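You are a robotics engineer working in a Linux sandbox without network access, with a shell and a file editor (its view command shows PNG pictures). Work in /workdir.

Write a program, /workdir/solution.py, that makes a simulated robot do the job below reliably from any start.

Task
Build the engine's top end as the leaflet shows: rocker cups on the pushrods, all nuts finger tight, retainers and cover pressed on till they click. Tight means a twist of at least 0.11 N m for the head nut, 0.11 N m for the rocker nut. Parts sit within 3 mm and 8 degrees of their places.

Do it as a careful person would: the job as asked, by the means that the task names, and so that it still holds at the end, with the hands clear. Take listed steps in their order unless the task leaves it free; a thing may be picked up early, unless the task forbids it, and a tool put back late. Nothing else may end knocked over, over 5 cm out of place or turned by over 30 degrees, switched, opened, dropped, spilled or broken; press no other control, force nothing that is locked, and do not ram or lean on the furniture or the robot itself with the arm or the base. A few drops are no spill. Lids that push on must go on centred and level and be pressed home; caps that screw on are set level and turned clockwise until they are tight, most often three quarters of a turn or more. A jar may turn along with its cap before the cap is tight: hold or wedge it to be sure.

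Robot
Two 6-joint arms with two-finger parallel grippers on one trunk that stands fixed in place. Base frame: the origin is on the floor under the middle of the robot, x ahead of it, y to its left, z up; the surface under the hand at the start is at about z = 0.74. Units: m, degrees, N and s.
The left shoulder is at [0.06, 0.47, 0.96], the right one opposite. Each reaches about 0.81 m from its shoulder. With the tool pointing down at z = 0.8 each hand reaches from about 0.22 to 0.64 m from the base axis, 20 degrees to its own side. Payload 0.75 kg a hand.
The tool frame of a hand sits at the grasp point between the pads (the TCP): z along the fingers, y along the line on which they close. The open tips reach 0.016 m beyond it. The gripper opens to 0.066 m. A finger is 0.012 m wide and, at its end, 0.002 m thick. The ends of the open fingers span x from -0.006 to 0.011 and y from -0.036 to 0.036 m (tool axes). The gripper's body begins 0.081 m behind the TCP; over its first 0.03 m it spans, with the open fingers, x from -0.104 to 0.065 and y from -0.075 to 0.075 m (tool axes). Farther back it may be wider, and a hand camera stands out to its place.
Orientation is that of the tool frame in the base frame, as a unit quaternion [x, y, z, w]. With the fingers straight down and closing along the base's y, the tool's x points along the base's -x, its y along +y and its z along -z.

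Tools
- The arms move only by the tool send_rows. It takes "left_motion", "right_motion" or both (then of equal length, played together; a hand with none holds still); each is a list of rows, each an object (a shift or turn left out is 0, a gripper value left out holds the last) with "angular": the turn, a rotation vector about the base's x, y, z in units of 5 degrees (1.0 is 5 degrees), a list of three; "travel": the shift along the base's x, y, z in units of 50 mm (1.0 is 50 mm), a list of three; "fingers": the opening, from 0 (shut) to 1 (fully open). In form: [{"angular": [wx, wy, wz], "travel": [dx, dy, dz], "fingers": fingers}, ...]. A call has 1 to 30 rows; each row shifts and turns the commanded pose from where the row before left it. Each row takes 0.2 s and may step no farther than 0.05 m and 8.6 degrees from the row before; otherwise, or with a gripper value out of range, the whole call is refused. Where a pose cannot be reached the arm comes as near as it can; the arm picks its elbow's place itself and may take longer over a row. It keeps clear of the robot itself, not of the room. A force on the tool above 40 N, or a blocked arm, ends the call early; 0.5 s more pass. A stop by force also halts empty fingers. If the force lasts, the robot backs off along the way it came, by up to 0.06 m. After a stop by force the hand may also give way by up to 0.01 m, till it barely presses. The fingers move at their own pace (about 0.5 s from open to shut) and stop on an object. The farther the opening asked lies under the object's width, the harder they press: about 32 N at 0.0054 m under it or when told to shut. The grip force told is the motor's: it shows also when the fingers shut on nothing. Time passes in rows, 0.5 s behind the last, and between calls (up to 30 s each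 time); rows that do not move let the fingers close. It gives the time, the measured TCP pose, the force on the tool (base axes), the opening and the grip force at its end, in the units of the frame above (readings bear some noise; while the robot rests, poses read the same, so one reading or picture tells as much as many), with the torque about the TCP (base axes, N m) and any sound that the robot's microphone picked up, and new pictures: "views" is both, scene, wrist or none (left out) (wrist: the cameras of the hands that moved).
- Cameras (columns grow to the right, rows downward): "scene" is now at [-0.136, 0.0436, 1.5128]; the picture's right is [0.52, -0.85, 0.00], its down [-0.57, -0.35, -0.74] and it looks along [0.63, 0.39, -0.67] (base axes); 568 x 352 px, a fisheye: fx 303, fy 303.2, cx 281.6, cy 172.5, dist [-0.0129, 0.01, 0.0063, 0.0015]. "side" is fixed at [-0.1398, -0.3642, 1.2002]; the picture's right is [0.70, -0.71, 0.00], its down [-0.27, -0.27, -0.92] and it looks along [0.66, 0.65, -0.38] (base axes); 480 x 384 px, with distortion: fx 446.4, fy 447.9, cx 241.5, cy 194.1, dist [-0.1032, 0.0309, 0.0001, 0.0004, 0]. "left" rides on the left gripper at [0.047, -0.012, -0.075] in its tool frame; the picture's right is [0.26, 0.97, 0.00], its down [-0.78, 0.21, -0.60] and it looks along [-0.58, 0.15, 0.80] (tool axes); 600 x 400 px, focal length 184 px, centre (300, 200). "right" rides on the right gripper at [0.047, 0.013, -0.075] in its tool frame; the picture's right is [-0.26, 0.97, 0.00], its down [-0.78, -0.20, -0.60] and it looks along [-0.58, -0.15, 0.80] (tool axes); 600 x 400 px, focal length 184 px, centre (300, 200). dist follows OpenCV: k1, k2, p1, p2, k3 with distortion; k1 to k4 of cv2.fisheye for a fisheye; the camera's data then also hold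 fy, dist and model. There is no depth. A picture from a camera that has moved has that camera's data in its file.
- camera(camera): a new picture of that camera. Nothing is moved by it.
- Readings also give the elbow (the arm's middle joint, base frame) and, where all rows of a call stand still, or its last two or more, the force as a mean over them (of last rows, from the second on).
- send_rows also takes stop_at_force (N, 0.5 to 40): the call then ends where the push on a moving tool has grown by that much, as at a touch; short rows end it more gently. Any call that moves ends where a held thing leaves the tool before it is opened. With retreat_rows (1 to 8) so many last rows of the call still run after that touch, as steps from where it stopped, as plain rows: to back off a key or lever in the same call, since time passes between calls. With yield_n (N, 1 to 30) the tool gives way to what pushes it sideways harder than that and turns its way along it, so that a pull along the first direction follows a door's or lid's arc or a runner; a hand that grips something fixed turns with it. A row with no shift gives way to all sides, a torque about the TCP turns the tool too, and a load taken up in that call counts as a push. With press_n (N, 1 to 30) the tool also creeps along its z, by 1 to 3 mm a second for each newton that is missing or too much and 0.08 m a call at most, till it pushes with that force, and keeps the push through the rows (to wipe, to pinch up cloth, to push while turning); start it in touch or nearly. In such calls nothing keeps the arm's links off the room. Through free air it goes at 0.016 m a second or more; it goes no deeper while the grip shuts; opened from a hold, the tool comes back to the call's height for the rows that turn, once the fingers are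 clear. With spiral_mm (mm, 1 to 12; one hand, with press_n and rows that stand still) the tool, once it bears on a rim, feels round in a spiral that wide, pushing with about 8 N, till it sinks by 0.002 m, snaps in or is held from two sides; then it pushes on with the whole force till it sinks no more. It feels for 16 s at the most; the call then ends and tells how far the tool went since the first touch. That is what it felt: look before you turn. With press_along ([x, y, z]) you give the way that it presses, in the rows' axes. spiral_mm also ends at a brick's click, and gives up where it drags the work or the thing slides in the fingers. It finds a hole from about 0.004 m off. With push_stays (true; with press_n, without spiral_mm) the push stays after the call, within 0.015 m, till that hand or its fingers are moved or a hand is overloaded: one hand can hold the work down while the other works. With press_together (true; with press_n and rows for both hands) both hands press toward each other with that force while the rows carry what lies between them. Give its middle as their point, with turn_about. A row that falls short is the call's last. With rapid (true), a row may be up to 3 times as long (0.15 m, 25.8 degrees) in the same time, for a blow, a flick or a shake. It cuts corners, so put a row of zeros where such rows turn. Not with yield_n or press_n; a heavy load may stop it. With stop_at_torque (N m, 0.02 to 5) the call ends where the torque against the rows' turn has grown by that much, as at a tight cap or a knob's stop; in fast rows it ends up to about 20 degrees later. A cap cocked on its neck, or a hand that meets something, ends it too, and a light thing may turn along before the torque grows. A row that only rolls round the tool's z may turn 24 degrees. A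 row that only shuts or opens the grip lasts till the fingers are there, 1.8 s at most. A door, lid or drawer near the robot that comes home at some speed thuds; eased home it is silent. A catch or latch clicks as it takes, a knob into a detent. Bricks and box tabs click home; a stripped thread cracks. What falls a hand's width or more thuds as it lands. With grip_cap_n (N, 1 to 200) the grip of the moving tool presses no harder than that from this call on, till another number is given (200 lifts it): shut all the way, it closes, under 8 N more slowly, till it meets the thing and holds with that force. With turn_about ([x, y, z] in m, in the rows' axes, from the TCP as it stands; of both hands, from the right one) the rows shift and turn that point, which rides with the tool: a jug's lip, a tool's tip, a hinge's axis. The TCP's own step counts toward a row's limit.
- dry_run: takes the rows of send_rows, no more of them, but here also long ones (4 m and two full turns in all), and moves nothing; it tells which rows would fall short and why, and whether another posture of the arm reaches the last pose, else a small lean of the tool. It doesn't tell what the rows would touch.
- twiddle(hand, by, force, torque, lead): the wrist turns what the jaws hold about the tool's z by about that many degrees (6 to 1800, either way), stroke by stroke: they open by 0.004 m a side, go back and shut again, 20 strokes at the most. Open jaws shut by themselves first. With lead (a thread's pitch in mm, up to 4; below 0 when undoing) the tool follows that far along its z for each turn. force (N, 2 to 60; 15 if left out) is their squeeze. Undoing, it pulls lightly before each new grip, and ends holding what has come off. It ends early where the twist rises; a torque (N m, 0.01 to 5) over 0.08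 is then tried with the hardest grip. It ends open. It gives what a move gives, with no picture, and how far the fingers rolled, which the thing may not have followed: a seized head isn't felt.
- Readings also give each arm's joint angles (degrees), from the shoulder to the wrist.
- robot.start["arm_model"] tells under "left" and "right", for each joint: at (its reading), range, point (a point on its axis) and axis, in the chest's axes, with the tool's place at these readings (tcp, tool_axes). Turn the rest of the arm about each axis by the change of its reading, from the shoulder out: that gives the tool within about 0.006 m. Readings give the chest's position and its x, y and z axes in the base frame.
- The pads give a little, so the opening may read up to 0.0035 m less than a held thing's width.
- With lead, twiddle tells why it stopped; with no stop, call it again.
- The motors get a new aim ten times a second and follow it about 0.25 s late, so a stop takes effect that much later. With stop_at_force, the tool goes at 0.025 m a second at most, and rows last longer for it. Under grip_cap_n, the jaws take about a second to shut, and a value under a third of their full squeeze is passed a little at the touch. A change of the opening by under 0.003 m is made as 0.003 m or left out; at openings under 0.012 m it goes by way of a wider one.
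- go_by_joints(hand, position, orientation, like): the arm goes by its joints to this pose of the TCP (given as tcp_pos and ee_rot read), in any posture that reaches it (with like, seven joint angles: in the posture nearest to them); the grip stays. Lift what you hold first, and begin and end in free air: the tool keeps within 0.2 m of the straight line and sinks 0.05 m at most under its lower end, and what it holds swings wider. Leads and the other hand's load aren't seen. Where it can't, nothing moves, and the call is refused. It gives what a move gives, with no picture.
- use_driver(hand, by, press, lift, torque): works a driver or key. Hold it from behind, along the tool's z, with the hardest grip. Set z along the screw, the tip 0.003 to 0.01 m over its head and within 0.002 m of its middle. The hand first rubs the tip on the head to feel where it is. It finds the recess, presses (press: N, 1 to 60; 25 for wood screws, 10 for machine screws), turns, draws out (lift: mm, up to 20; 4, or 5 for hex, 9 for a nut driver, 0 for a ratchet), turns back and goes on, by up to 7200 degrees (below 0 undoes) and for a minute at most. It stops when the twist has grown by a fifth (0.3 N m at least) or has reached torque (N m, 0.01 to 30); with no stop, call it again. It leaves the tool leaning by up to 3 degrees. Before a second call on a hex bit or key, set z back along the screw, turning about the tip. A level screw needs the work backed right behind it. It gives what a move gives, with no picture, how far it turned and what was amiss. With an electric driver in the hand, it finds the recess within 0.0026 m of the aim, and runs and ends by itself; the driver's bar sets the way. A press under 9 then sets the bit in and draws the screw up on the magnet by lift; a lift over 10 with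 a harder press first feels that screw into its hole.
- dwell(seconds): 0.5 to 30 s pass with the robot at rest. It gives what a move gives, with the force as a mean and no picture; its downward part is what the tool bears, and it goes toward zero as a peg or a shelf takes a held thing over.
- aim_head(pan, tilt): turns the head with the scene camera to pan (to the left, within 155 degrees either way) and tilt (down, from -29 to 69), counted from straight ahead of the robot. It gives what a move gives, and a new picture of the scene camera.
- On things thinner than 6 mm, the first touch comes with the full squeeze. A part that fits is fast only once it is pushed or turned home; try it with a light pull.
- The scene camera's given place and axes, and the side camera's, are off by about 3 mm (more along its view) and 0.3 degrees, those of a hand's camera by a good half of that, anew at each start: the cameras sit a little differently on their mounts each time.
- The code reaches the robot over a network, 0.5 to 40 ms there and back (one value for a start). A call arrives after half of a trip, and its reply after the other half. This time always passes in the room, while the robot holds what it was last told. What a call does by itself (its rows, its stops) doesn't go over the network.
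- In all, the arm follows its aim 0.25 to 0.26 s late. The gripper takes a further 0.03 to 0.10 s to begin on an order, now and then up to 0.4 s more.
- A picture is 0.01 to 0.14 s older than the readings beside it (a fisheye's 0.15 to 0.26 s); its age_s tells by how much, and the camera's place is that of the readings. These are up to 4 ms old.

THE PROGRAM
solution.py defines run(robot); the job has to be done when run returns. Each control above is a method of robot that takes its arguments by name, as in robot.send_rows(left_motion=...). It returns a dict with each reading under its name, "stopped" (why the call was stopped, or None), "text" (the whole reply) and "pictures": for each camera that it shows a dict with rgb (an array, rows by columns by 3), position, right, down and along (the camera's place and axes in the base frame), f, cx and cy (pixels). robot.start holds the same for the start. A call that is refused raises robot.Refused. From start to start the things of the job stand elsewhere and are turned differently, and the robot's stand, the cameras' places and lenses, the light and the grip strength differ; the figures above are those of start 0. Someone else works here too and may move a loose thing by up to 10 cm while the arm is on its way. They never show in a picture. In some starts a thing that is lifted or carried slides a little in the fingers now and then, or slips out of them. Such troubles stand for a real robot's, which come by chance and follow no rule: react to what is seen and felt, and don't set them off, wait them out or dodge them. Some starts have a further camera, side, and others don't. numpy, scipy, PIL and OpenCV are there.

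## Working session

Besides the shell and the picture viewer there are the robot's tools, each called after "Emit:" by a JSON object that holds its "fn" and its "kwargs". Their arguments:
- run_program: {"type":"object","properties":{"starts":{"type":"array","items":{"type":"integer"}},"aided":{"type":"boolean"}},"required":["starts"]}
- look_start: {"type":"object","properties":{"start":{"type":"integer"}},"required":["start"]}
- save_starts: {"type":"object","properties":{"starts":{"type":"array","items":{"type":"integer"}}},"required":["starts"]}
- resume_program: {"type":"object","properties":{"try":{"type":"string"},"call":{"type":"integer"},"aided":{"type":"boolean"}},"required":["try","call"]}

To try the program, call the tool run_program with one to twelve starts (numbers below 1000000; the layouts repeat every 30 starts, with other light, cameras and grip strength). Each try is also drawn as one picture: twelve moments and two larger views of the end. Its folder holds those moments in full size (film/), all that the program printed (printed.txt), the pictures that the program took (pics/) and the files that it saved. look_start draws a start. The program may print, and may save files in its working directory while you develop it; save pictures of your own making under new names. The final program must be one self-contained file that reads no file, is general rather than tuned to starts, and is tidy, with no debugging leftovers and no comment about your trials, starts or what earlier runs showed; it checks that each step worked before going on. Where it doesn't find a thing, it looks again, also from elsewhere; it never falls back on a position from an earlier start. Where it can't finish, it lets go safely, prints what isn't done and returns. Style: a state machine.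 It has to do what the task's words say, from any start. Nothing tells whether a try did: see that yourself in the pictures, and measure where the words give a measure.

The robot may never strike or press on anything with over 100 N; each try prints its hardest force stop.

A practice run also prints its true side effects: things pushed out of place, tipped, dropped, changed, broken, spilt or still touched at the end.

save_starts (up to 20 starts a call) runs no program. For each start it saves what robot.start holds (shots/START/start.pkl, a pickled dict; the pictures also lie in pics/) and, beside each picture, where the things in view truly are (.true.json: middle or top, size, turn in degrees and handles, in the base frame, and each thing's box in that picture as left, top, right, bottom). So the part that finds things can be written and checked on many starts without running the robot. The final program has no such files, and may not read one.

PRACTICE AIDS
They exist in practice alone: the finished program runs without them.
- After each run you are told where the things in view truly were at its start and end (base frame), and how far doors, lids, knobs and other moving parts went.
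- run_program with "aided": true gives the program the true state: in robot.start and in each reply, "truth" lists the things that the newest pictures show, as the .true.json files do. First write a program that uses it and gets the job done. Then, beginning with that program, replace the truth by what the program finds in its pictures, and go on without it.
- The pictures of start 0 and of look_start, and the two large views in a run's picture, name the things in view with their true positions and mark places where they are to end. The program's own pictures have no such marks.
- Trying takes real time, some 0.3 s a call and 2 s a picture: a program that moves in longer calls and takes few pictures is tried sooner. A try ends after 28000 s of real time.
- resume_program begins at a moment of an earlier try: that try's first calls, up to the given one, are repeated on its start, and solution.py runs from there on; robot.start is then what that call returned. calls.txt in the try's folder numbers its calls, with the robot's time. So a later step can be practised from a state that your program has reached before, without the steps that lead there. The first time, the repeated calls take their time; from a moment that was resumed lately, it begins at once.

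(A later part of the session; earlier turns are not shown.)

```bash
cd /workdir; cat src/e_arm.py src/f_world.py
```

```text
# ------------------------------------------------------------------ the arm

MOVING = [0, 1, 3, 4, 5, 6]
WRIST = 200.0    # from the wrist's middle to the grasp point
REACH = 596.0    # from the shoulder to the wrist, short of a straight elbow


class Chain:
    """The joints of the left arm, as the robot describes them."""

    def __init__(self, start):
        model = start["arm_model"]["left"]
        chest = frame(np.array(start["chest position"]) * 1000)
        self.rest = np.radians(model["at"])[MOVING]
        self.limits = np.radians(model["range"])[MOVING]
        self.points = carry(chest, np.array(model["point"])[MOVING] * 1000)
        self.axes = np.array([unit(model["axis"][j]) for j in MOVING])
        self.tool = chest @ frame(np.array(model["tcp"]) * 1000, Rotation.from_matrix(np.array(model["tool_axes"]).T).as_matrix())
        self.shoulder = self.points[1]

    def forward(self, q):
        """The tool's pose, and the motion that each joint gives it (base frame, about the grasp point)."""
        turn, shift, points, axes = np.eye(3), np.zeros(3), np.zeros((6, 3)), np.zeros((6, 3))
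        for j in range(6):
            points[j], axes[j] = turn @ self.points[j] + shift, turn @ self.axes[j]
            turn = turn @ spin(self.axes[j] * (q[j] - self.rest[j]))
            shift = points[j] - turn @ self.points[j]
        pose = frame(shift, turn) @ self.tool
        return pose, np.c_[np.cross(axes, pose[:3, 3] - points), axes].T

    def pose(self, q):
        return self.forward(q)[0]

    def loads(self, q):
        """How hard the hand's weight turns each joint: the lever, in units of 0.3 m."""
        pose, motions = self.forward(q)
        return -(motions[2] + np.cross(motions[3:].T, -120 * pose[:3, 2])[:, 2]) / 300

    def seed(self, pose):
        """Joint angles with the elbow up that bring the tool near to pose."""
        away = pose[:3, 3] - WRIST * pose[:3, 2] - self.shoulder
        bearing = math.atan2(away[1], away[0])
        bend = math.acos(min(norm(away) / 606, 0.99))
        rise = math.atan2(away[2], norm(away[:2]))
        facing = math.atan2(-pose[0, 1], pose[1, 1])
        return np.array([-bearing, 78.7 * DEG - bend - rise, 11.3 * DEG + 2 * bend, 0, 90 * DEG + rise - bend, wrap(facing - bearing)])


class Stiction:
    """How far the aim of each joint must lead before the joint follows; learnt from every free move."""

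    def __init__(self, chain):
        self.chain = chain
        self.payload = 0.0
        self.terms = np.radians([[0, 0.2, -0.3, 0, -0.1, 0],         # sag
                                 [0, -1.0, 0, 0, -0.1, 0],           # sag by the hand's weight
                                 [0, -0.3, -0.2, -1.0, -0.7, 0],     # sag by the payload
                                 [0.15, 0.45, 0.4, 0.15, 0.3, 0.2],  # friction
                                 [0, 0.5, 0.1, 0, 0.1, 0],           # friction by the hand's weight
                                 [0, 0.1, 0.05, 0.2, 0.1, 0]]).T     # friction by the payload
        sizes = [(0.3, 0.4, 0.2 if j < 3 else 0.8, 0.2, 0.25, 0.1 if j < 3 else 0.3) for j in range(6)]
        self.spread = np.array([np.diag(np.radians(size) ** 2) for size in sizes])

    def features(self, q, ways):
        loads, torques = self.chain.loads(q), -self.payload * self.chain.forward(q)[1][2] / 1000
        return np.c_[np.ones(6), loads, torques, ways, ways * abs(loads), ways * abs(torques)]

    def lead(self, q, ways):
        return (self.features(q, ways) * self.terms).sum(1)

    def learn(self, q, ways, leads):
        self.spread += np.diag(np.radians([0.04, 0.005, 0, 0.02, 0.005, 0]) ** 2)
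        for j, feature in enumerate(self.features(q, ways)):
            if ways[j]:
                gain = self.spread[j] @ feature / (feature @ self.spread[j] @ feature + (0.15 * DEG) ** 2)
                self.terms[j] += gain * (leads[j] - feature @ self.terms[j])
                self.spread[j] -= np.outer(gain, feature @ self.spread[j])


class Arm:
    """Moves the left arm by its joint angles, leading each joint's aim through its friction."""

    def __init__(self, robot):
        self.robot = robot
        self.chain = Chain(robot.start)
        self.stiction = Stiction(self.chain)
        self.take(robot.start)
        self.aim = self.q.copy()
        self.opening = OPEN
        self.aim_known = False

    def take(self, reply):
        """Notes a reply; the rounded joint angles are sharpened with the tool's pose."""
        q = np.radians(reply["left_joint angles"])[MOVING]
        read = frame(np.array(reply["left_tcp_pos"]) * 1000, Rotation.from_quat(reply["left_ee_rot"]).as_matrix())
        pose, motions = self.chain.forward(q)
        weights = np.r_[np.full(3, 1 / 0.06), np.full(3, 1 / (0.06 * DEG))]
        slope = np.r_[motions * weights[:, None], np.eye(6) / (0.04 * DEG)]
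        self.q = q + np.linalg.lstsq(slope, np.r_[difference(read, pose) * weights, np.zeros(6)], rcond=None)[0]
        self.reply = reply
        self.gap = reply["left_finger_gap"] * 1000
        return reply

    def rows(self, aims):
        rows, last = [], self.chain.pose(self.aim)
        for aim in aims:
            step = difference(self.chain.pose(aim), last)
            parts = int(max(norm(step[:3]) / 46, norm(step[3:]) / (8 * DEG))) + 1
            for share in np.arange(1, parts + 1) / parts:
                pose = self.chain.pose(self.aim + share * (aim - self.aim))
                step, last = difference(pose, last), pose
                rows.append({"travel": (step[:3] / 50).tolist(), "angular": (step[3:] / (5 * DEG)).tolist()})
            self.aim = aim
        return rows

    def send(self, rows, look=False, **options):
        for first in range(0, len(rows), 30):
            views = "wrist" if look and first + 30 >= len(rows) else "none"
            reply = self.take(self.robot.send_rows(left_motion=rows[first:first + 30], views=views, **options))
            if reply["stopped"] or "out of reach" in reply["text"]:
                self.lose_aim()
                return False
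        return True

    def lose_aim(self):
        """After a call in which the robot changed the aim by itself."""
        self.aim = self.q.copy()
        self.aim_known = False

    def fix_aim(self):
        """Tells the robot the aim outright; for free air only."""
        pose = self.chain.pose(self.aim)
        self.take(self.robot.go_by_joints(hand="left", position=(pose[:3, 3] / 1000).tolist(),
                                          orientation=Rotation.from_matrix(pose[:3, :3]).as_quat().tolist(),
                                          like=np.insert(np.degrees(self.q), 2, 0.0).tolist()))
        self.aim_known = True

    def follow(self, path, opening=None, look=False, free=True):
        """Runs through a list of joint angles, one for each row. Tells whether the call ran to its end."""
        before, ways, aims = self.q, np.zeros(6), []
        path = np.array(path)
        for i, (q, step) in enumerate(zip(path, np.diff(np.r_[[self.q], path], axis=0))):
            ways = np.where(abs(step) > 1e-5, np.sign(step), ways)
            if i == 0:
                aims.append(self.q + self.stiction.lead(self.q, 0.8 * ways))
            aims.append(q + self.stiction.lead(q, ways))
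        rows = self.rows(aims) + [{}]
        if opening is not None:
            rows[0]["fingers"], self.opening = opening / OPEN, opening
        done = self.send(rows, look)
        if done and free and self.aim_known:
            turned = ((self.q - np.r_[[before], path]) * ways).max(0) > 0.15 * DEG
            asked = ((path[-1] - np.r_[[before], path]) * ways).max(0) > 0.3 * DEG
            self.stiction.learn(self.q, ways * (turned | asked), self.aim - self.q)
        return done

    def fingers(self, opening, look=False, **options):
        self.opening = opening
        return self.send([{"fingers": opening / OPEN}], look, **options)
# ------------------------------------------------------------------ where things are, and where the hand truly is

OFFSETS, SAGS, DRIFT, FLANGE, MOUNT = (slice(6 * i, 6 * i + 6) for i in range(5))
DRIFT_SIZE = np.radians([0.08, 0.08, 0.1, 0.2, 0.2, 0.25])
HAND = "hand"


class Thing:
    def __init__(self, kind, pose, parent, slot):
        self.kind = kind
        self.pose = pose          # in its parent's frame
        self.parent = parent      # a thing, HAND, or None for the room
        self.slot = slot          # of its pose's error in the filter
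        self.watched = False      # fitted by itself, not as a piece of its parent
        self.shape = kind.shape
        self.support = None       # in the newest picture; None if it was hardly in view


class World:
    """A Kalman filter over the errors of the arm's readings, the camera's mount and the poses of all things."""

    def __init__(self, chain, start):
        self.chain = chain
        tool = frame(np.array(start["left_tcp_pos"]) * 1000, Rotation.from_quat(start["left_ee_rot"]).as_matrix())
        self.mount = inverse(tool) @ Picture(start["pictures"]["left"]).pose
        self.flange = np.eye(4)
        self.errors = np.zeros(18)
        self.spread = np.diag(np.r_[np.radians([1.2, 0.6, 0.8, 3.5, 2.5, 2.5]), np.radians([0.01, 0.3, 0.3, 0.6, 0.6, 0.01]), DRIFT_SIZE,
                                    0.5, 0.5, 0.5, np.radians([0.3, 0.3, 0.3]), 1, 1, 3, np.radians([0.12, 0.12, 0.12])] ** 2)
        self.things = []
        self.q = chain.rest

    def angle_errors(self, q):
        return self.errors[OFFSETS] + self.errors[SAGS] * self.chain.loads(q) + self.errors[DRIFT]

    def true_angles(self, q):
        return q + self.angle_errors(q)

    def tool(self, q=None):
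        return self.chain.pose(self.true_angles(self.q if q is None else q)) @ self.flange

    def solve(self, pose, q=None):
        """The joint readings at which the tool truly has this pose, or None if there are none."""
        wanted = pose @ inverse(self.flange)
        if norm(wanted[:3, 3] - WRIST * wanted[:3, 2] - self.chain.shoulder) > REACH + 7:
            return None
        q = self.chain.seed(wanted) if q is None else self.true_angles(q)
        for _ in range(20):
            reached, motions = self.chain.forward(q)
            step = np.linalg.solve(motions, difference(wanted, reached))
            q = q + step * min(1.0, 0.4 / (abs(step).max() + 1e-12))
            if abs(step).max() < 1e-4:
                q = q - self.angle_errors(q - self.angle_errors(q))
                inside = (q > self.chain.limits[:, 0] + 0.1).all() and (q < self.chain.limits[:, 1] - 0.1).all()
                return q if inside and q[2] > 18 * DEG else None
        return None

    def arm_is_at(self, q):
        """The part of the arm's error that no model explains fades as the arm moves on, and new error grows."""
        keep = np.ones(len(self.spread))
        keep[DRIFT] = math.exp(-norm((q - self.q) * (1, 1, 1, 0.6, 0.6, 0.4)) / (30 * DEG) - 0.004)
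        self.errors[DRIFT] *= keep[DRIFT]
        self.spread *= np.outer(keep, keep)
        self.spread[DRIFT, DRIFT] += np.diag((1 - keep[DRIFT] ** 2) * DRIFT_SIZE ** 2)
        self.q = q

    def add(self, kind, pose, parent=None):
        size = len(self.spread)
        self.spread = np.pad(self.spread, (0, 6))
        self.things.append(Thing(kind, pose, parent, slice(size, size + 6)))
        return self.things[-1]

    def loosen(self, thing, motions):
        self.spread[thing.slot, thing.slot] += motions @ motions.T

    def put(self, thing, parent, pose, motions):
        """Forgets where a thing was."""
        thing.parent, thing.pose = parent, pose
        self.spread[thing.slot, :] = self.spread[:, thing.slot] = 0
        self.loosen(thing, motions)

    def pose(self, thing):
        if thing is None:
            return np.eye(4)
        return self.tool() if thing == HAND else self.pose(thing.parent) @ thing.pose

    def slopes(self, thing):
        """How each unknown of the filter moves a thing (base frame, about its origin)."""
        if thing is None:
            return np.zeros((6, len(self.spread)))
        if thing != HAND:
            slopes = self.slopes(thing.parent)
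            slopes[:, thing.slot] += adjoint(self.pose(thing))
            return slopes
        pose, motions = self.chain.forward(self.true_angles(self.q))
        slopes = self.slopes(None)
        slopes[:, OFFSETS] = slopes[:, DRIFT] = adjoint(frame(pose[:3, 3])) @ motions
        slopes[:, SAGS] = slopes[:, OFFSETS] * self.chain.loads(self.q)
        slopes[:, FLANGE] = adjoint(pose @ self.flange)
        return slopes

    def hand_over(self, thing, parent):
        """From now on the thing goes with another parent."""
        pose = self.pose(thing)
        change = np.eye(len(self.spread))
        change[thing.slot] = adjoint(inverse(pose)) @ (self.slopes(thing) - self.slopes(parent))
        self.spread = change @ self.spread @ change.T
        thing.parent, thing.pose = parent, inverse(self.pose(parent)) @ pose

    def correct(self, change):
        self.errors += change[:18]
        self.flange, self.mount = moved(self.flange, change[FLANGE]), moved(self.mount, change[MOUNT])
        for thing in self.things:
            thing.pose = moved(thing.pose, change[thing.slot])

    def tell(self, slopes, misses, sigmas):
        """Takes in what is known without a picture: slopes times the unknowns should come to misses."""
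        gain = self.spread @ slopes.T @ np.linalg.inv(slopes @ self.spread @ slopes.T + np.diag(np.square(sigmas)))
        self.correct(gain @ misses)
        self.spread -= gain @ slopes @ self.spread

    def family(self, thing):
        """The shape of a thing with all that is fitted along with it."""
        shape = Shape().add(thing.shape)
        for child in self.things:
            if child.parent is thing and not child.watched:
                shape.add(self.family(child), child.pose)
        return shape

    def camera(self):
        return self.tool() @ self.mount

    def observe(self, picture, thing, shape, screens=(), least=0.45, blur=(0.12, 0.06), count=4):
        """Fits a thing in a picture of the hand's camera, and learns from it if the picture bears it out."""
        pose, camera = self.pose(thing), self.camera()
        slopes = self.slopes(thing) - self.slopes(HAND)
        slopes[:, MOUNT] -= adjoint(camera)
        slopes = adjoint(inverse(pose)) @ slopes
        floor = slack(*blur, inverse(pose) @ self.tool()) if thing is None else slack(*blur)
        motions = np.linalg.cholesky(slopes @ self.spread @ slopes.T + floor @ floor.T)
        fit = picture.fit(shape, inverse(camera) @ pose, motions, screens, count)
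        if fit.support > least:
            gain = self.spread @ slopes.T @ np.linalg.inv(motions).T
            self.correct(gain @ fit.offset)
            self.spread -= gain @ (np.eye(6) - fit.spread) @ gain.T
            self.spread = (self.spread + self.spread.T) / 2
        return fit

    def mask_fingers(self, picture, gap):
        for points in both_sides(FINGER, gap) + both_sides(KNUCKLE, gap):
            picture.cover(carry(inverse(self.mount), points), 1)

    def study(self, picture, gap):
        """Fits all watched things in a picture of the hand's camera, the best seen first."""
        self.mask_fingers(picture, gap)
        shapes = {thing: self.family(thing) for thing in self.things if thing.watched}

        def screens(thing):
            back = inverse(self.camera())
            return [(shape, back @ self.pose(other)) for other, shape in shapes.items() if other is not thing]

        back = inverse(self.camera())
        lengths = {thing: np.minimum(picture.outline(shape, back @ self.pose(thing), screens(thing))[2], 4).sum()
                   for thing, shape in shapes.items()}
        for thing in sorted(shapes, key=lambda t: -lengths[t]):
            wanted = lengths[thing] > (150 if thing.kind.tints else 25)
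            thing.support = self.observe(picture, thing, shapes[thing], screens(thing)).support if wanted else None
```

```bash
cd /workdir; cat src/g_find.py src/h_hand.py src/i_survey.py src/j_plan.py src/k_work.py
```

```text
# ------------------------------------------------------------------ finding the big things from afar

WORK_AREA = np.mgrid[120:860:8.0, -350:950:8.0, TABLE:TABLE + 1].reshape(3, -1).T


def table_places(picture, camera, tints):
    """The places of the work area that lie within the outline of the table's top."""
    green = sample(tints["table"], picture.project(carry(inverse(camera), WORK_AREA))[:, None])[:, 0] > 0.6
    grid = green.reshape(len(np.unique(WORK_AREA[:, 0])), -1).astype(np.uint8)
    grid = cv2.morphologyEx(grid, cv2.MORPH_OPEN, np.ones((4, 4), np.uint8))
    if not grid.any():
        return WORK_AREA
    cv2.fillConvexPoly(grid, cv2.convexHull(cv2.findNonZero(grid)), 1)
    return WORK_AREA[cv2.erode(grid, np.ones((5, 5), np.uint8)).ravel() > 0]


def colour_peaks(picture, camera, tints, kind, places, count):
    """The places, out of a list, round which the picture shows the colours of a kind of thing."""
    back, score = inverse(camera), np.zeros(len(places))
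    for name, points, weight in kind.tints:
        where = picture.project(carry(back, places[:, None] + points + kind.rest * UP))
        score += weight * sample(tints[name] * picture.free, where).mean(1)
    peaks = []
    while len(peaks) < count and score.max() > 0.2:
        peaks.append((places[score.argmax()] + kind.rest * UP, score.max()))
        score[norm(places - places[score.argmax()], axis=1) < 45] = 0
    return peaks


def find_from_afar(picture, camera, tints, kind, shape, screens, places):
    """The pose of a big thing that stands somewhere on the table, and how well the picture bears it out."""
    back, best = inverse(camera), (None, 0.0)
    centred = Shape().add(shape, flat(*-kind.at[:2] * (kind is TRAY)))
    peaks = colour_peaks(picture, camera, tints, kind, places, 3)
    for place, score in peaks:
        if score < 0.7 * peaks[0][1]:
            break
        size = np.ptp(shape.edges[:, :2], axis=0).max()
        yaws = np.arange(-120 * DEG, -60 * DEG, 0.03) if kind is LEAFLET else np.arange(0, kind.period, 14 / size)
        for pose in picture.sweep(centred, camera, frame(place), 150 if kind is LEAFLET else 0.1 * size + 12, 3 + size / 150, yaws, screens, 6):
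            fit = picture.fit(centred, back @ pose, slack((3, 3, 1), (0, 0, 3)), screens, 1)
            if fit.support > best[1]:
                pose = camera @ fit.pose @ flat(*-kind.at[:2] * (kind is TRAY))
                best = flat(*pose[:2, 3], TABLE + kind.rest, heading(pose)), fit.support
    return best
# ------------------------------------------------------------------ moving the hand among the things


class Trouble(Exception):
    """A step did not work out."""


class Room:
    """All that the hand may run into."""

    def __init__(self, world, without=()):
        self.items = [(thing.kind.shape, inverse(world.pose(thing)), norm(thing.kind.skin, axis=1).max())
                      for thing in world.things if thing.parent != HAND and thing not in without]

    def clearance(self, points, sizes=0.0, enough=30.0):
        sizes = np.broadcast_to(sizes, len(points))
        least = min(enough, (points[:, 2] - TABLE - sizes).min())
        for shape, back, radius in self.items:
            local = carry(back, points)
            near = norm(local, axis=1) - sizes < radius + least
            if near.any():
                least = min(least, (shape.distance(local[near]) - sizes[near]).min())
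        return least


class Hand:
    """The left hand: it goes to true poses, and looks."""

    def __init__(self, robot):
        self.robot = robot
        self.arm = Arm(robot)
        self.world = World(self.arm.chain, robot.start)
        self.picture = None

    @property
    def held(self):
        return next((thing for thing in self.world.things if thing.parent == HAND), None)

    def bear(self, weight):
        """A change of the payload bends the arm in a way that the readings do not show."""
        change = weight - self.arm.stiction.payload
        self.world.spread[OFFSETS, OFFSETS] += np.diag(np.radians([0.005, 0.03, 0.03, 0.06, 0.06, 0.02]) * change) ** 2
        self.arm.stiction.payload = weight

    def note(self, look):
        """Takes in the arm's newest reply."""
        self.world.arm_is_at(self.arm.q)
        if look:
            data = self.arm.reply.get("pictures", {}).get("left") or self.robot.camera(camera="left")["pictures"]["left"]
            self.picture = Picture(data)
            self.world.study(self.picture, self.arm.gap)

    def follow(self, path, opening=None, look=False, free=True):
        done = self.arm.follow(path, opening, look, free)
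        self.note(look)
        return done

    def fingers(self, opening, look=False, **options):
        self.arm.fingers(opening, look, **options)
        self.note(look)

    def straight_path(self, start, goal, q, step):
        change = difference(goal, start)
        count = int(max(norm(change[:3]) / step, norm(change[3:]) / (6 * DEG))) + 1
        path = []
        for share in np.arange(1, count + 1) / count:
            q = self.world.solve(nudged(start, share * change), q)
            if q is None:
                return None
            path.append(q)
        return path

    def line(self, goal, step=8.0, point=(0, 0, TIP), still=0.7, **options):
        """Goes straight to goal. Wrist joints that would turn by less than `still` degrees stay at rest, since they
        move in jerks; the arm's big joints then bring the given point of the tool to its place."""
        world, now = self.world, self.arm.q
        path = self.straight_path(world.tool(), goal, now, step)
        if path is None:
            raise Trouble("a pose is out of reach")
        resting = abs(path[-1] - now) < np.radians([0, 0, 0, still, still, still])
        for q in path:
            wanted = carry(world.tool(q), point)
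            q[resting] = now[resting]
            for _ in range(2):
                pose, motions = world.chain.forward(world.true_angles(q))
                place = carry(pose @ world.flange, point)
                slope = motions[:3, :3] + np.cross(motions[3:, :3].T, place - pose[:3, 3]).T
                q[:3] += np.linalg.solve(slope.T @ slope + 25 * np.eye(3), slope.T @ (wanted - place))
        path = np.array(path)
        idle = abs(path - now).max(0) < 0.025 * DEG
        path[:, idle] = now[idle]
        return self.follow(path, **options)

    def drawn_in(self, pose):
        """The pose, drawn toward the shoulder as far as it takes to reach it."""
        away = pose[:3, 3] - WRIST * pose[:3, 2] - self.world.chain.shoulder
        allowed = math.sqrt(max((REACH - 16) ** 2 - away[2] ** 2, 0))
        return frame(pose[:3, 3] - unit(away * (1, 1, 0)) * max(0.0, norm(away[:2]) - allowed), pose[:3, :3])

    def body(self, gap):
        points, sizes = hand_points(gap)
        if self.held:
            skin = carry(self.held.pose, self.held.kind.skin)
            points, sizes = np.r_[points, skin], np.r_[sizes, np.zeros(len(skin))]
        return points, sizes

    def travel(self, goal, opening=None, look=True):
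        """Goes to goal over everything: up, across and down, no higher than it has to."""
        world, room = self.world, Room(self.world)
        start, first, last = world.tool(), self.arm.q, world.solve(goal)
        if last is None:
            raise Trouble("a pose is out of reach")
        points, sizes = self.body(max(self.arm.gap, opening or 0))

        def clearance(q):
            return room.clearance(carry(world.tool(q), points), sizes)

        ends, best = (clearance(first), clearance(last)), (-1e9, None)
        low, high = sorted((start[2, 3], goal[2, 3]))
        for level in [low] + list(np.arange(high, max(high, TABLE + 340) + 1, 20)):
            corners = [first]
            for pose, q in ((start, first), (goal, last)):
                corners.append(world.solve(self.drawn_in(raised(pose, level - pose[2, 3])), q) if level > pose[2, 3] + 1 else q)
            if any(q is None for q in corners):
                continue
            path, way = self.timed(corners + [last])
            wanted = np.minimum(18, np.minimum(ends[0] - 1.5 + 0.25 * way, ends[1] - 1.5 + 0.25 * (way[-1] - way)))
            spare = min(clearance(q) - need for q, need in zip(path, wanted))
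            if spare > best[0]:
                best = spare, path
            if spare > 0:
                break
        if best[0] < -12:
            raise Trouble("there is no free way")
        if not self.follow(best[1], opening, look):
            raise Trouble("the arm was stopped on its way")

    def timed(self, corners):
        """Rows through a list of joint angles, slow at the corners; and the way covered at each row."""
        path, way = [], [0.0]
        for a, b in zip(corners, corners[1:]):
            change = difference(self.world.chain.pose(b), self.world.chain.pose(a))
            length = max(norm(change[:3]), 4.0 * abs(b - a).max() / DEG)
            if length > 0.5:
                count = int(length / 24 + 2.2)
                shares = (1 - np.cos(np.arange(1, count + 1) * math.pi / count)) / 2
                path += [a + share * (b - a) for share in shares]
                way += list(way[-1] + shares * length)
        return (path, np.array(way[1:])) if path else ([corners[-1]], np.zeros(1))
# ------------------------------------------------------------------ the first look round

RIGHT_REST = (300.0, -400.0, 1060.0)
LOOKOUT = frame((290, 500, 1080), pointing(0))


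class Survey:
    """Finds the kit with the head's camera, and then gauges the arm against it with the hand's camera."""

    def __init__(self, robot, hand):
        self.robot, self.hand, self.world = robot, hand, hand.world

    def clear_view(self):
        start, arm = self.robot.start, self.hand.arm
        shift = np.array(RIGHT_REST) - np.array(start["right_tcp_pos"]) * 1000
        count = int(norm(shift) / 30) + 1
        rise = [{"travel": [0, 0, max(shift[2], 0) / 200]}] * 4
        shift[2] = min(shift[2], 0)
        arm.take(self.robot.send_rows(right_motion=rise + [{"travel": (shift / count / 50).tolist()}] * count, views="none"))
        arm.fix_aim()
        self.hand.note(False)
        self.hand.follow(self.hand.timed([arm.q, self.world.solve(LOOKOUT)])[0], OPEN)

    def scene(self, pan=28.0, tilt=48.0):
        picture = Picture(self.robot.aim_head(pan=pan, tilt=tilt)["pictures"]["scene"])
        tints = picture.tints(carry(inverse(picture.pose), WORK_AREA[abs(WORK_AREA[:, :2] - (450, 350)).max(1) < 220]))
        return picture, tints, table_places(picture, picture.pose, tints)

    def find_kit(self):
        world, kit = self.world, {}
        for kind in (BLOCK, TRAY, GASKET, COVER, LEAFLET, CYLINDER_HEAD):
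            kit[kind] = [world.add(kind, np.eye(4))]
        for kind, places in TRAY_PLACES.items():
            kit[kind] = [world.add(kind, flat(x, y), kit[TRAY][0]) for x, y in places]
        missing, found = [kit[kind][0] for kind in kit if kind.tints], []
        for pan, tilt in ((28, 48), (40, 52), (15, 44)):
            picture, tints, places = self.scene(pan, tilt)
            for thing in list(missing):
                for other in found:
                    picture.cover(carry(inverse(picture.pose) @ other.pose, other.kind.skin), 1)
                pose, support = find_from_afar(picture, picture.pose, tints, thing.kind, world.family(thing), (), places)
                if support > 0.3:
                    world.put(thing, None, pose, slack((6, 6, 1), (0.1, 0.1, 1.5)))
                    thing.watched = thing.kind is not LEAFLET
                    found.append(thing)
                    missing.remove(thing)
            if not missing:
                return kit
        for thing in missing:
            if thing.kind is not LEAFLET:
                raise Trouble(f"the {thing.kind.name} is nowhere to be seen")
            world.things.remove(thing)
        return kit

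    def gauge_camera(self):
        """Sees where the fingers are in the hand's picture."""
        world = self.world
        picture = Picture(self.robot.camera(camera="left")["pictures"]["left"])
        world.observe(picture, HAND, finger_shape(self.hand.arm.gap), least=0.3)

    def gauge_arm(self, kit):
        world, hand = self.world, self.hand
        block, tray = world.pose(kit[BLOCK][0])[:3, 3], carry(world.pose(kit[TRAY][0]), (0, 60, 0))
        hand.travel(frame((block[0] - 30, block[1], TABLE + 300), pointing(0)), look=False)
        picture = Picture(self.robot.camera(camera="left")["pictures"]["left"])
        world.mask_fingers(picture, hand.arm.gap)
        everything = Shape()
        for thing in world.things:
            if thing.watched:
                everything.add(world.family(thing), world.pose(thing))
        world.observe(picture, None, everything, least=0.25, blur=(4, 0.5), count=10)
        world.study(picture, hand.arm.gap)
        for (x, y, _), height, yaw, tilt in ((block, 230, -70, 5), (tray, 170, -40, 20), (block, 200, 50, 15), (block, 170, 0, 0)):
            goal = hand.drawn_in(frame((x, y, TABLE + height), pointing(yaw * DEG, tilt * DEG)))
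            if world.solve(goal) is not None:
                hand.travel(goal)
# ------------------------------------------------------------------ choosing grips

HOVER = 40.0


def grip_pose(kind, pose, axes, rake=0.0):
    """The tool's pose for taking a thing at pose; with rake, the thing lies that far off the middle of the fingers."""
    tool = frame(carry(pose, kind.at) - axes @ (kind.pinch + (0, rake, 0)), axes)
    lowest = carry(tool, np.concatenate(both_sides(TIP_CORNERS, kind.width + 2 * abs(rake))))[:, 2].min()
    return raised(tool, pose[2, 3] + kind.low - lowest)


def reach(world, tool):
    return norm(tool[:3, 3] - WRIST * tool[:3, 2] - world.chain.shoulder)


def stance_cost(world, room, tool, opening, rise):
    """How awkward it is to come down by `rise` to this pose of the tool; None if it cannot be done."""
    if max(reach(world, tool), reach(world, raised(tool, rise))) > REACH + 8:
        return None
    q, above = world.solve(tool), world.solve(raised(tool, rise))
    if q is None or above is None or min(q[2], above[2]) < 30 * DEG or abs(q[4]) < 10 * DEG:
        return None
    points, sizes = hand_points(opening)
    clear = [room.clearance(carry(raised(tool, height), points), sizes, 10) for height in (0, 6, 18)]
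    if min(clear) < -1.5:
        return None
    return (3 * max(0.0, 1 - min(clear)) + 0.4 * max(0.0, 7 - min(clear[1:])) + (q[5] / (80 * DEG)) ** 2
            + (q[3] / (50 * DEG)) ** 2 + max(0.0, 45 - q[2] / DEG) / 10)


class Grip:
    def __init__(self, thing, yaw, tilt, roll, rake):
        self.kind, self.yaw, self.tilt, self.roll, self.rake = thing.kind, yaw, tilt, roll, rake
        self.opening = min(OPEN, thing.kind.width + thing.kind.spare + 2 * abs(rake))

    def tool(self, pose):
        """Round things are gripped at a yaw in the room, all others at a yaw of their own."""
        yaw = self.yaw + (heading(pose) if self.kind.closings else 0.0)
        return grip_pose(self.kind, pose, pointing(yaw, self.tilt, self.roll), self.rake)


def choose_grip(world, thing, tilts, target=None, rise=HOVER):
    """The handiest grip on a thing; if a target is given, the same grip must serve there too."""
    kind, pose, room = thing.kind, world.pose(thing), Room(world, [thing])
    yaws = np.radians([c - 90 for c in kind.closings] if kind.closings else range(-180, 180, 12))
    best = (math.inf, None)
    for rake, roll in ((0, 0), (9, 0), (-9, 0), (18, 0), (-18, 0), (18, 8), (-18, -8), (18, -8), (-18, 8)):
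        for tilt in tilts:
            for yaw in yaws:
                cost = abs(tilt - kind.tilt) / 8 + abs(rake) / 3 + abs(roll)
                grip = Grip(thing, yaw, tilt * DEG, roll * DEG, rake)
                stances = [grip.tool(pose)] + ([] if target is None else [target @ inverse(pose) @ grip.tool(pose)])
                for tool, opening in zip(stances, (grip.opening, kind.width + 8)):
                    more = stance_cost(world, room, tool, opening, rise) if cost < best[0] else None
                    cost = math.inf if more is None else cost + more
                if cost < best[0]:
                    best = cost, grip
        if kind is not ROCKER:
            break
    return best[1]
# ------------------------------------------------------------------ the work


class Job:
    """One part and its seat, given in the frame of the thing that it goes on."""

    def __init__(self, thing, base, seat, entry, drop=0.0):
        self.thing, self.kind, self.base, self.seat = thing, thing.kind, base, seat
        self.entry = entry    # how far over its seat the part first meets what guides it
        self.drop = drop      # how far over its seat it is let go
        self.yaw = 0.0


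def list_jobs(kit):
    block, head = kit[BLOCK][0], kit[CYLINDER_HEAD][0]
    steps = [(DOWEL, block, DOWEL_HOLES, -8.0, 8.0, 0.0),
             (GASKET, block, [(0, 0)], 0.0, STUD, 4.5),
             (CYLINDER_HEAD, block, [(0, 0)], 2.0, STUD - 2, 0.0),
             (HEAD_NUT, block, STUDS, HEAD + 2, STUD - HEAD - 2, 0.0),
             (SPRING, head, VALVES, HEAD + 5.9, 31.8, 0.0),
             (RETAINER, head, VALVES, HEAD + 27.9, 9.8, 0.0),
             (PUSHROD, head, PUSHROD_HOLES, -32.0, HEAD + 37.9, 0.0),
             (ROCKER, head, ROCKER_STUDS, HEAD + 41.5, 15.9, 0.0),
             (ROCKER_NUT, head, ROCKER_STUDS, HEAD + 53.5, 3.9, 0.0),
             (COVER, head, [(0, 0)], HEAD, 70.0, 0.0)]
    return [Job(thing, base, flat(x, y, z), entry, drop)
            for kind, base, places, z, entry, drop in steps for thing, (x, y) in zip(kit[kind], places)]


class Builder:
    def __init__(self, robot):
        self.robot = robot
        self.hand = Hand(robot)
        self.world = self.hand.world
        self.jobs = []

    def survey(self):
        survey = Survey(self.robot, self.hand)
        survey.clear_view()
        self.kit = survey.find_kit()
        survey.gauge_camera()
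        survey.gauge_arm(self.kit)
        self.jobs = list_jobs(self.kit)

    def seat(self, job):
        return self.world.pose(job.base) @ job.seat

    def pick(self, job):
        hand, world, thing, kind = self.hand, self.world, job.thing, job.kind
        if not thing.watched:
            thing.watched = True
            world.loosen(thing, slack((0.7, 0.7, 0.1), (0.2, 0.2, 1)))
        rise = 45 if kind is PUSHROD else 30
        target = raised(self.seat(job), job.drop) if kind.period == 2 * math.pi else None
        grip = self.grip = choose_grip(world, thing, range(0, 52, 4), target, rise)
        if grip is None:
            raise Trouble(f"there is no way to grip the {kind.name}")
        hand.travel(raised(grip.tool(world.pose(thing)), rise + kind.height - kind.low), grip.opening)
        hand.line(raised(grip.tool(world.pose(thing)), kind.height - kind.low + 5), look=True)
        hand.line(grip.tool(world.pose(thing)), 4, look=True)
        hand.fingers(0, grip_cap_n=kind.force)
        world.hand_over(thing, HAND)
        self.settle_in_hand(thing)
        hand.bear(kind.weight)
        hand.line(raised(world.tool(), rise), 5, look=True)

    def settle_in_hand(self, thing):
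        """The shutting pads draw the part to their middle and square it up."""
        world, kind = self.world, thing.kind
        middle = thing.pose @ flat(*kind.at[:2], min(kind.low + 5, kind.height))
        about = frame(inverse(thing.pose)[:3, :3] @ (middle[:3, 3] - thing.pose[:3, 3]), thing.pose[:3, :3].T)
        world.loosen(thing, slack((0.4, 5, 0.4), (5, 1.0, 5 if kind.period else 0.1), about))
        for _ in range(2):
            axes, slopes, misses = thing.pose[:3, :3], [], []
            spot = about[:3, 3]
            slopes.append(np.r_[axes[1], np.cross(spot, axes[1])])
            misses.append(-carry(thing.pose, spot)[1])
            ways = [UP] + ([np.cross(UP, min((spin(c * DEG * UP)[:, 0] for c in kind.closings), key=lambda v: v @ axes[1]))] if kind.closings else [])
            for way in ways:
                slopes.append(np.r_[0, 0, 0, np.cross(way, axes[1])])
                misses.append(-axes[1] @ way)
            rows = np.zeros((len(slopes), len(world.spread)))
            rows[:, thing.slot] = slopes
            world.tell(rows, np.array(misses), [0.25, 0.7 * DEG, 0.7 * DEG][:len(slopes)])

    def aim(self, job, height, shift=(0, 0)):
        return self.seat(job) @ flat(*shift, height, job.yaw) @ inverse(job.thing.pose)

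    def offset(self, job):
        return inverse(self.seat(job)) @ self.world.pose(job.thing)

    def carry(self, job):
        hand, world, kind = self.hand, self.world, job.kind
        room, best = Room(world), (math.inf, None)
        for job.yaw in np.arange(0, 2 * math.pi, kind.period if kind.period and kind.period > 2 else 10 * DEG):
            cost = stance_cost(world, room, self.aim(job, job.drop), kind.width + 8, job.entry + 10)
            if cost is not None and cost < best[0]:
                best = cost, job.yaw
        if best[1] is None:
            raise Trouble(f"the hand does not fit where the {kind.name} goes")
        job.yaw = best[1]
        hand.travel(self.aim(job, job.entry + 22))
        hand.line(self.aim(job, job.entry + 6), 5, look=True)
```

```bash
cd /workdir; for f in h x3 x4 x5 ov v rec; do echo "#### $f"; cat dev/$f.py; done; cat solution.py; ls runs; ls runs/011_start0 runs/014_start0
```

```text
#### h
"""Development harness: logging, checkpoints."""
from v import *
from rec import *
import v as _v, io
np.set_printoptions(suppress=True,linewidth=200,precision=2)
KINDS={k.name:k for k in vars(_v).values() if isinstance(k,Kind)}
class P(pickle.Pickler):
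    def persistent_id(s,o):
        if isinstance(o,Kind): return 'k'+o.name
        if isinstance(o,(Rec,Play)): return 'robot'
        if isinstance(o,Picture): return 'none'
        if isinstance(o,Shape):
            for k in KINDS.values():
                if k.shape is o: return 's'+k.name
        if isinstance(o,np.ndarray) and o.ndim==3 and o.dtype==np.uint8: return 'none'
def save(b,tag=''):
    with open('ck_%04d_%.2f.pkl'%(b.robot.n,b.hand.arm.reply['t']),'wb') as f: P(f).dump((b,b.robot.n))
    print('== ck',b.robot.n,tag)
def restore(path,robot):
    class U(pickle.Unpickler):
        def persistent_load(s,i): return robot if i=='robot' else None if i=='none' else KINDS[i[1:]] if i[0]=='k' else KINDS[i[1:]].shape
    b,robot.n=U(open(path,'rb')).load();return b
def begin(robot):
    robot=Rec(robot)
    if robot.start['t']>1:
        c=glob.glob('/workdir/runs/*/ck_*.pkl');c=[f for f in c if abs(float(f.split('_')[-1][:-4])-robot.start['t'])<1.0]
        for f in sorted(c,reverse=True):
            b=restore(f,robot)
            if np.abs(np.array(b.hand.arm.reply['left_joint angles'])-robot.start['left_joint angles']).max()<0.25: print('resumed',f);robot.base=robot.n;robot._put('resumed',{},f);return b
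        raise SystemExit('no checkpoint')
    return Builder(robot)
def pose6(p): return '%s %s'%(p[:3,3].round(1),(spin_vector(p[:3,:3])/DEG).round(1))
def state(hand):
    w=hand.world;a=hand.arm;r=a.reply
    return 'F%s gap %.1f/%.0fN'%(np.array(r['left_ft_force']).round(0),a.gap,r['left_grasp_force'])
def sups(w): return ' '.join('%s:%.2f'%(t.kind.name.replace(' ','')[:7],t.support) for t in w.things if t.watched and t.support is not None)
def extra(r):
    keep=[l for l in r['text'].split('\n') if not re.match(r'(t|left joints allow.*|right_mean force|left_\w+( angles)?|right_\w+( angles)?|chest \w+|head pan, tilt|truth)\s*:',l)]
    return ' | '.join(keep)[:400]
import re
def wrap_method(cls,name):
    f=getattr(cls,name)
    def g(s,*a,**k):
        r=f(s,*a,**k);w=s.world
        e=''
        if a and isinstance(a[0],np.ndarray) and a[0].shape==(4,4):
            d=difference(w.tool(),a[0]);e='err %s %s'%((carry(w.tool(),(0,0,TIP))-carry(a[0],(0,0,TIP))).round(1),(d[3:]/DEG).round(1))
        look=k.get('look',name=='travel')
        print(' ',s.robot.n,'t%.0f'%s.arm.reply['t'],name,e,state(s),sups(w) if look else '',('held '+pose6(s.held.pose)) if s.held and look else '',extra(s.arm.reply))
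        return r
    setattr(cls,name,g)
for n in('line','travel','fingers'): wrap_method(Hand,n)
_study=World.study
def study(s,pic,gap):
    _study(s,pic,gap)
    if DRAW[0]:
        back=inverse(s.camera());sh={t:s.family(t) for t in s.things if t.watched}
        items=[(sh[t],back@s.pose(t),[(sh[o],back@s.pose(o)) for o in sh if o is not t]) for t in sh]
        uv=[pic.project(carry(it[1],pic.outline(*it)[0])) for it in items]
        pickle.dump((uv,[t.kind.name for t in sh],cv2.imencode('.png',pic.rgb[:,:,::-1])[1]),open('ov_%04d.pkl'%DRAW[0].n,'wb'))
DRAW=[None]
World.study=study
#### x3
from h import *
def off(b,job,tag=''): o=b.offset(job);print('   OFF',tag,pose6(o));return o[:3,3]
def special(b,name,look=True,**k):
    arm=b.hand.arm;arm.take(getattr(b.robot,name)(**k));arm.lose_aim();b.hand.note(look);print(' ',b.robot.n,'t%.0f'%arm.reply['t'],name,state(b.hand),arm.reply['left_ft_torque'],arm.reply['stopped'],sups(b.world),extra(arm.reply))
def insert(b,job,goal=None):
    hand=b.hand;goal=job.drop if goal is None else goal
    o=off(b,job)
    for h in (4.5,3.5,2.5):
        if norm(o[:2])<0.6 and h<4: break
        hand.line(b.aim(job,job.entry+h),3,look=True);o=off(b,job,h)
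    h=job.entry
    while h>goal:
        h=max(goal-1,h-(4 if h==job.entry else 9))
        hand.line(b.aim(job,h),3,look=True,free=False);o=off(b,job,h)
        if o[2]>max(h,goal)+2:
            special(b,'send_rows',left_motion=[{}]*5,press_n=8,spiral_mm=3,press_along=[0,0,-1],views='wrist');o=off(b,job,'spiral');h=min(h,o[2])
def release(b,job):
    hand=b.hand;w=b.world;arm=hand.arm
    hand.fingers(job.kind.width+10,look=False)
    w.hand_over(job.thing,job.base);w.put(job.thing,job.base,job.seat@flat(yaw=job.yaw),slack(1,1))
    hand.line(raised(w.tool(),30),look=True);off(b,job,'after')
    if not arm.aim_known: arm.fix_aim();hand.note(False)
def run(robot):
    b=begin(robot);DRAW[0]=b.robot;hand=b.hand;w=b.world;arm=hand.arm
    b.jobs=list_jobs(b.kit)
    for j in b.jobs[:2]: j.thing.watched=False;w.put(j.thing,j.base,j.seat,slack(.1,.1))
    for job in b.jobs[2:4]:
        b.pick(job);print('grip',b.grip.yaw/DEG,b.grip.tilt/DEG);save(b,'picked');b.carry(job);save(b,'carried')
        insert(b,job);release(b,job);save(b,'done')
#### x4
from h import *
def tau(b):
    arm=b.hand.arm;r=arm.reply;J=arm.chain.forward(arm.q)[1];F=np.array(r.get('left_mean force') or r['left_ft_force'])
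    return J[:3].T@F/1000+J[3:].T@np.array(r['left_ft_torque'])
def G(w,weight=8.7):
    q=w.q;sh=w.chain.shoulder;T=w.chain.pose(q);u=unit((T[:3,3]-WRIST*T[:3,2]-sh)*(1,1,0))
    xe=305.9*math.sin(q[1]+11.3*DEG);xw=(T[:3,3]-WRIST*T[:3,2]-sh)@u;xt=(T[:3,3]-sh)@u
    g=9.8e-3*(0.8*.6*xe+.79*(.67*xe+.33*xw)+.32*(.15*xe+.85*xw)+1.15*(.7*xw+.3*xt))
    return g,g+weight*xt/1000
def go(b,aim,n=6):
    arm=b.hand.arm;ok=arm.send(arm.rows([aim])+[{}]*n);b.hand.note(False)
    print(b.robot.n,'q',(arm.q/DEG),'lead %.2f'%((aim-arm.q)/DEG)[1],'tau %.1f'%tau(b)[1],'G %.2f %.2f'%G(b.world),arm.reply['stopped'] or '')
    return ok
def run(robot):
    b=begin(robot);hand=b.hand;w=b.world;arm=hand.arm
    hand.line(raised(w.tool(),80))
    for r,amp,per in ((550,1.2,2),(550,2,2),(550,2,4),(550,3,4),(590,2,2),(590,3,4)):
        a=28*DEG
        hand.line(frame((60+r*math.cos(a),470+r*math.sin(a),900),pointing(a,28*DEG)));print('r',r,amp,per,arm.q/DEG)
        aim=arm.aim.copy();aim[1]=arm.q[1]-6*DEG;go(b,aim,2)
        for k in range(2):
            aims=[]
            for i in range(8):
                x=arm.aim.copy();x[1]=arm.q[1]-(6+i*.2)*DEG;x[2]=aim[2]+amp*DEG*(1 if i%per<per/2 else -1)*(i<7);aims.append(x)
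            arm.send(arm.rows(aims));hand.note(False);print('   ',arm.q/DEG,arm.reply['stopped'])
    hand.note(True);print(sups(w))
#### x5
from x3 import *
def run(robot):
    b=begin(robot);DRAW[0]=b.robot;hand=b.hand;w=b.world;arm=hand.arm
    j=b.jobs[3];w.put(j.thing,j.base,j.seat,slack((.3,.3,.1),(.05,.05,.3)))
    for job in b.jobs[4:5]:
        b.pick(job);print('grip',b.grip.yaw/DEG,b.grip.tilt/DEG,arm.q/DEG);save(b,'picked');b.carry(job);save(b,'carried')
        for h in (4.5,3,1,-1,-3,-5): hand.line(b.aim(job,job.entry+h),3,look=True,free=h>2);off(b,job,h)
        save(b,'on');print(arm.q/DEG)
        for i in range(4):
            special(b,'twiddle',hand='left',by=360,lead=1.25,torque=0.15);print(arm.q/DEG)
            if i==0: w.hand_over(job.thing,job.base)
            w.loosen(job.thing,slack((.3,.3,1.5),(1,1,15)));hand.note(True);off(b,job,sups(w))
#### ov
"""ov.py run 'n n n' [box x0,y0,x1,y1] [scale] [cols] [raw]"""
import sys,pickle,cv2,numpy as np,glob
from mont import mont
d=glob.glob('/workdir/runs/'+sys.argv[1]+'*')[0];ns=sys.argv[2].split()
have=sorted(int(f[-8:-4]) for f in glob.glob(d+'/ov_*.pkl'))
N=[]
for n in ns:
    if '-' in n: a,b=map(int,n.split('-'));N+=[h for h in have if a<=h<=b]
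    else: N.append(int(n))
box=np.array([int(x) for x in (sys.argv[3] if len(sys.argv)>3 and sys.argv[3]!='all' else '0,0,600,400').split(',')]);s=float(sys.argv[4]) if len(sys.argv)>4 else 1;cols=int(sys.argv[5]) if len(sys.argv)>5 else 3
ims=[]
for n in N:
    uv,names,png=pickle.load(open(d+'/ov_%04d.pkl'%n,'rb'));im=cv2.imdecode(png,1)
    im=(255*(im/255.)**.8).astype(np.uint8)
    c=cv2.resize(im[box[1]:box[3],box[0]:box[2]],None,fx=s,fy=s,interpolation=cv2.INTER_CUBIC)
    if len(sys.argv)<=6:
      for k,U in enumerate(uv):
        for u in U: cv2.circle(c,tuple((((np.clip(u,-999,999)-box[:2]+.5)*s-.5)*8).astype(int)),5 if s<2 else 8,[(0,0,255),(0,255,0),(255,255,0),(255,0,255),(0,255,255)][k%5],-1,cv2.LINE_AA,3)
    ims.append(cv2.rotate(c,cv2.ROTATE_180))
mont(ims,cols,'/workdir/tmp/m.png',1,N)
#### v
from g import *
import time
for _f in sorted(glob.glob('/workdir/src/*.py')): exec(compile(open(_f).read(),_f,'exec'))
exec(open('/workdir/dev/draw.py').read())
HAND_CAM=frame((47.2,-12.4,-75.6),Rotation.from_matrix([[0.2563,-0.7756,-0.5768],[0.9666,0.2055,0.1531],[-0.0002,-0.5968,0.8024]]).as_matrix())
def maskf(pic,gap,cam=HAND_CAM,grow=4):
    for points in both_sides(FINGER, gap) + both_sides(KNUCKLE, gap): pic.cover(carry(inverse(cam), points),grow)
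#### rec
"""Development only: records calls, so that a try can be gone through again offline."""
import pickle,os,time,traceback,glob,json,cv2,numpy as np
class Rec:
    def __init__(s,robot):
        s._r=robot;s.start=robot.start;s.Refused=robot.Refused;s.n=0;s._f=open('calls.pkl','wb');s._put('start',{},robot.start)
    def _put(s,name,kw,r):
        if isinstance(r,dict):
            r=dict(r);r['pictures']={k:{**p,'rgb':cv2.imencode('.png',np.asarray(p['rgb']),[cv2.IMWRITE_PNG_COMPRESSION,1])[1]} for k,p in (r.get('pictures') or {}).items()}
        pickle.dump((name,kw,r),s._f);s._f.flush()
    def __getattr__(s,name):
        def call(**kw):
            s.n+=1
            try: r=getattr(s._r,name)(**kw)
            except s.Refused as e: s._put(name,kw,str(e));raise
            s._put(name,kw,r);s.last=r;return r
        return call
def read(d,pics=True):
    out=[];f=open(d+'/calls.pkl','rb')
    while True:
        try: c=pickle.load(f)
        except EOFError: return out
        out.append(c)
def unpack(r):
    return {**r,'pictures':{k:{**p,'rgb':cv2.imdecode(p['rgb'],1)} for k,p in r['pictures'].items()}}
class End(BaseException): pass
class Play:
    class Refused(Exception): pass
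    def __init__(s,d,upto=10**9): s.c=read(d);s.start=unpack(s.c[0][2]);s.n=0;s.upto=upto
    def __getattr__(s,name):
        def call(**kw):
            s.n+=1
            if s.n>=len(s.c) or s.n>s.upto: raise End
            nm,k,r=s.c[s.n]
            if nm!=name: print('DIVERGED',s.n,nm,name);raise End
            if isinstance(r,str): raise s.Refused(r)
            s.last=unpack(r);return s.last
        return call
import sys
sys.path.insert(0,'/workdir/dev')
from x5 import run
002_start1
004_start0
005_start0
006_start0
007_start15
007_start23
008_start0
009_start0
010_start0
011_start0
012_start0
013_start0
014_start0
runs/011_start0:
calls.pkl
calls.txt
ck_0062_174.40.pkl
ck_0064_181.10.pkl
ck_0073_212.30.pkl
film
film.png
ov_0058.pkl
ov_0059.pkl
ov_0060.pkl
ov_0062.pkl
ov_0063.pkl
ov_0064.pkl
ov_0065.pkl
ov_0066.pkl
ov_0067.pkl
ov_0068.pkl
ov_0069.pkl
ov_0070.pkl
ov_0072.pkl
pics
printed.txt
solution.py

runs/014_start0:
calls.pkl
calls.txt
film
film.png
ov_0074.pkl
pics
printed.txt
solution.py
```

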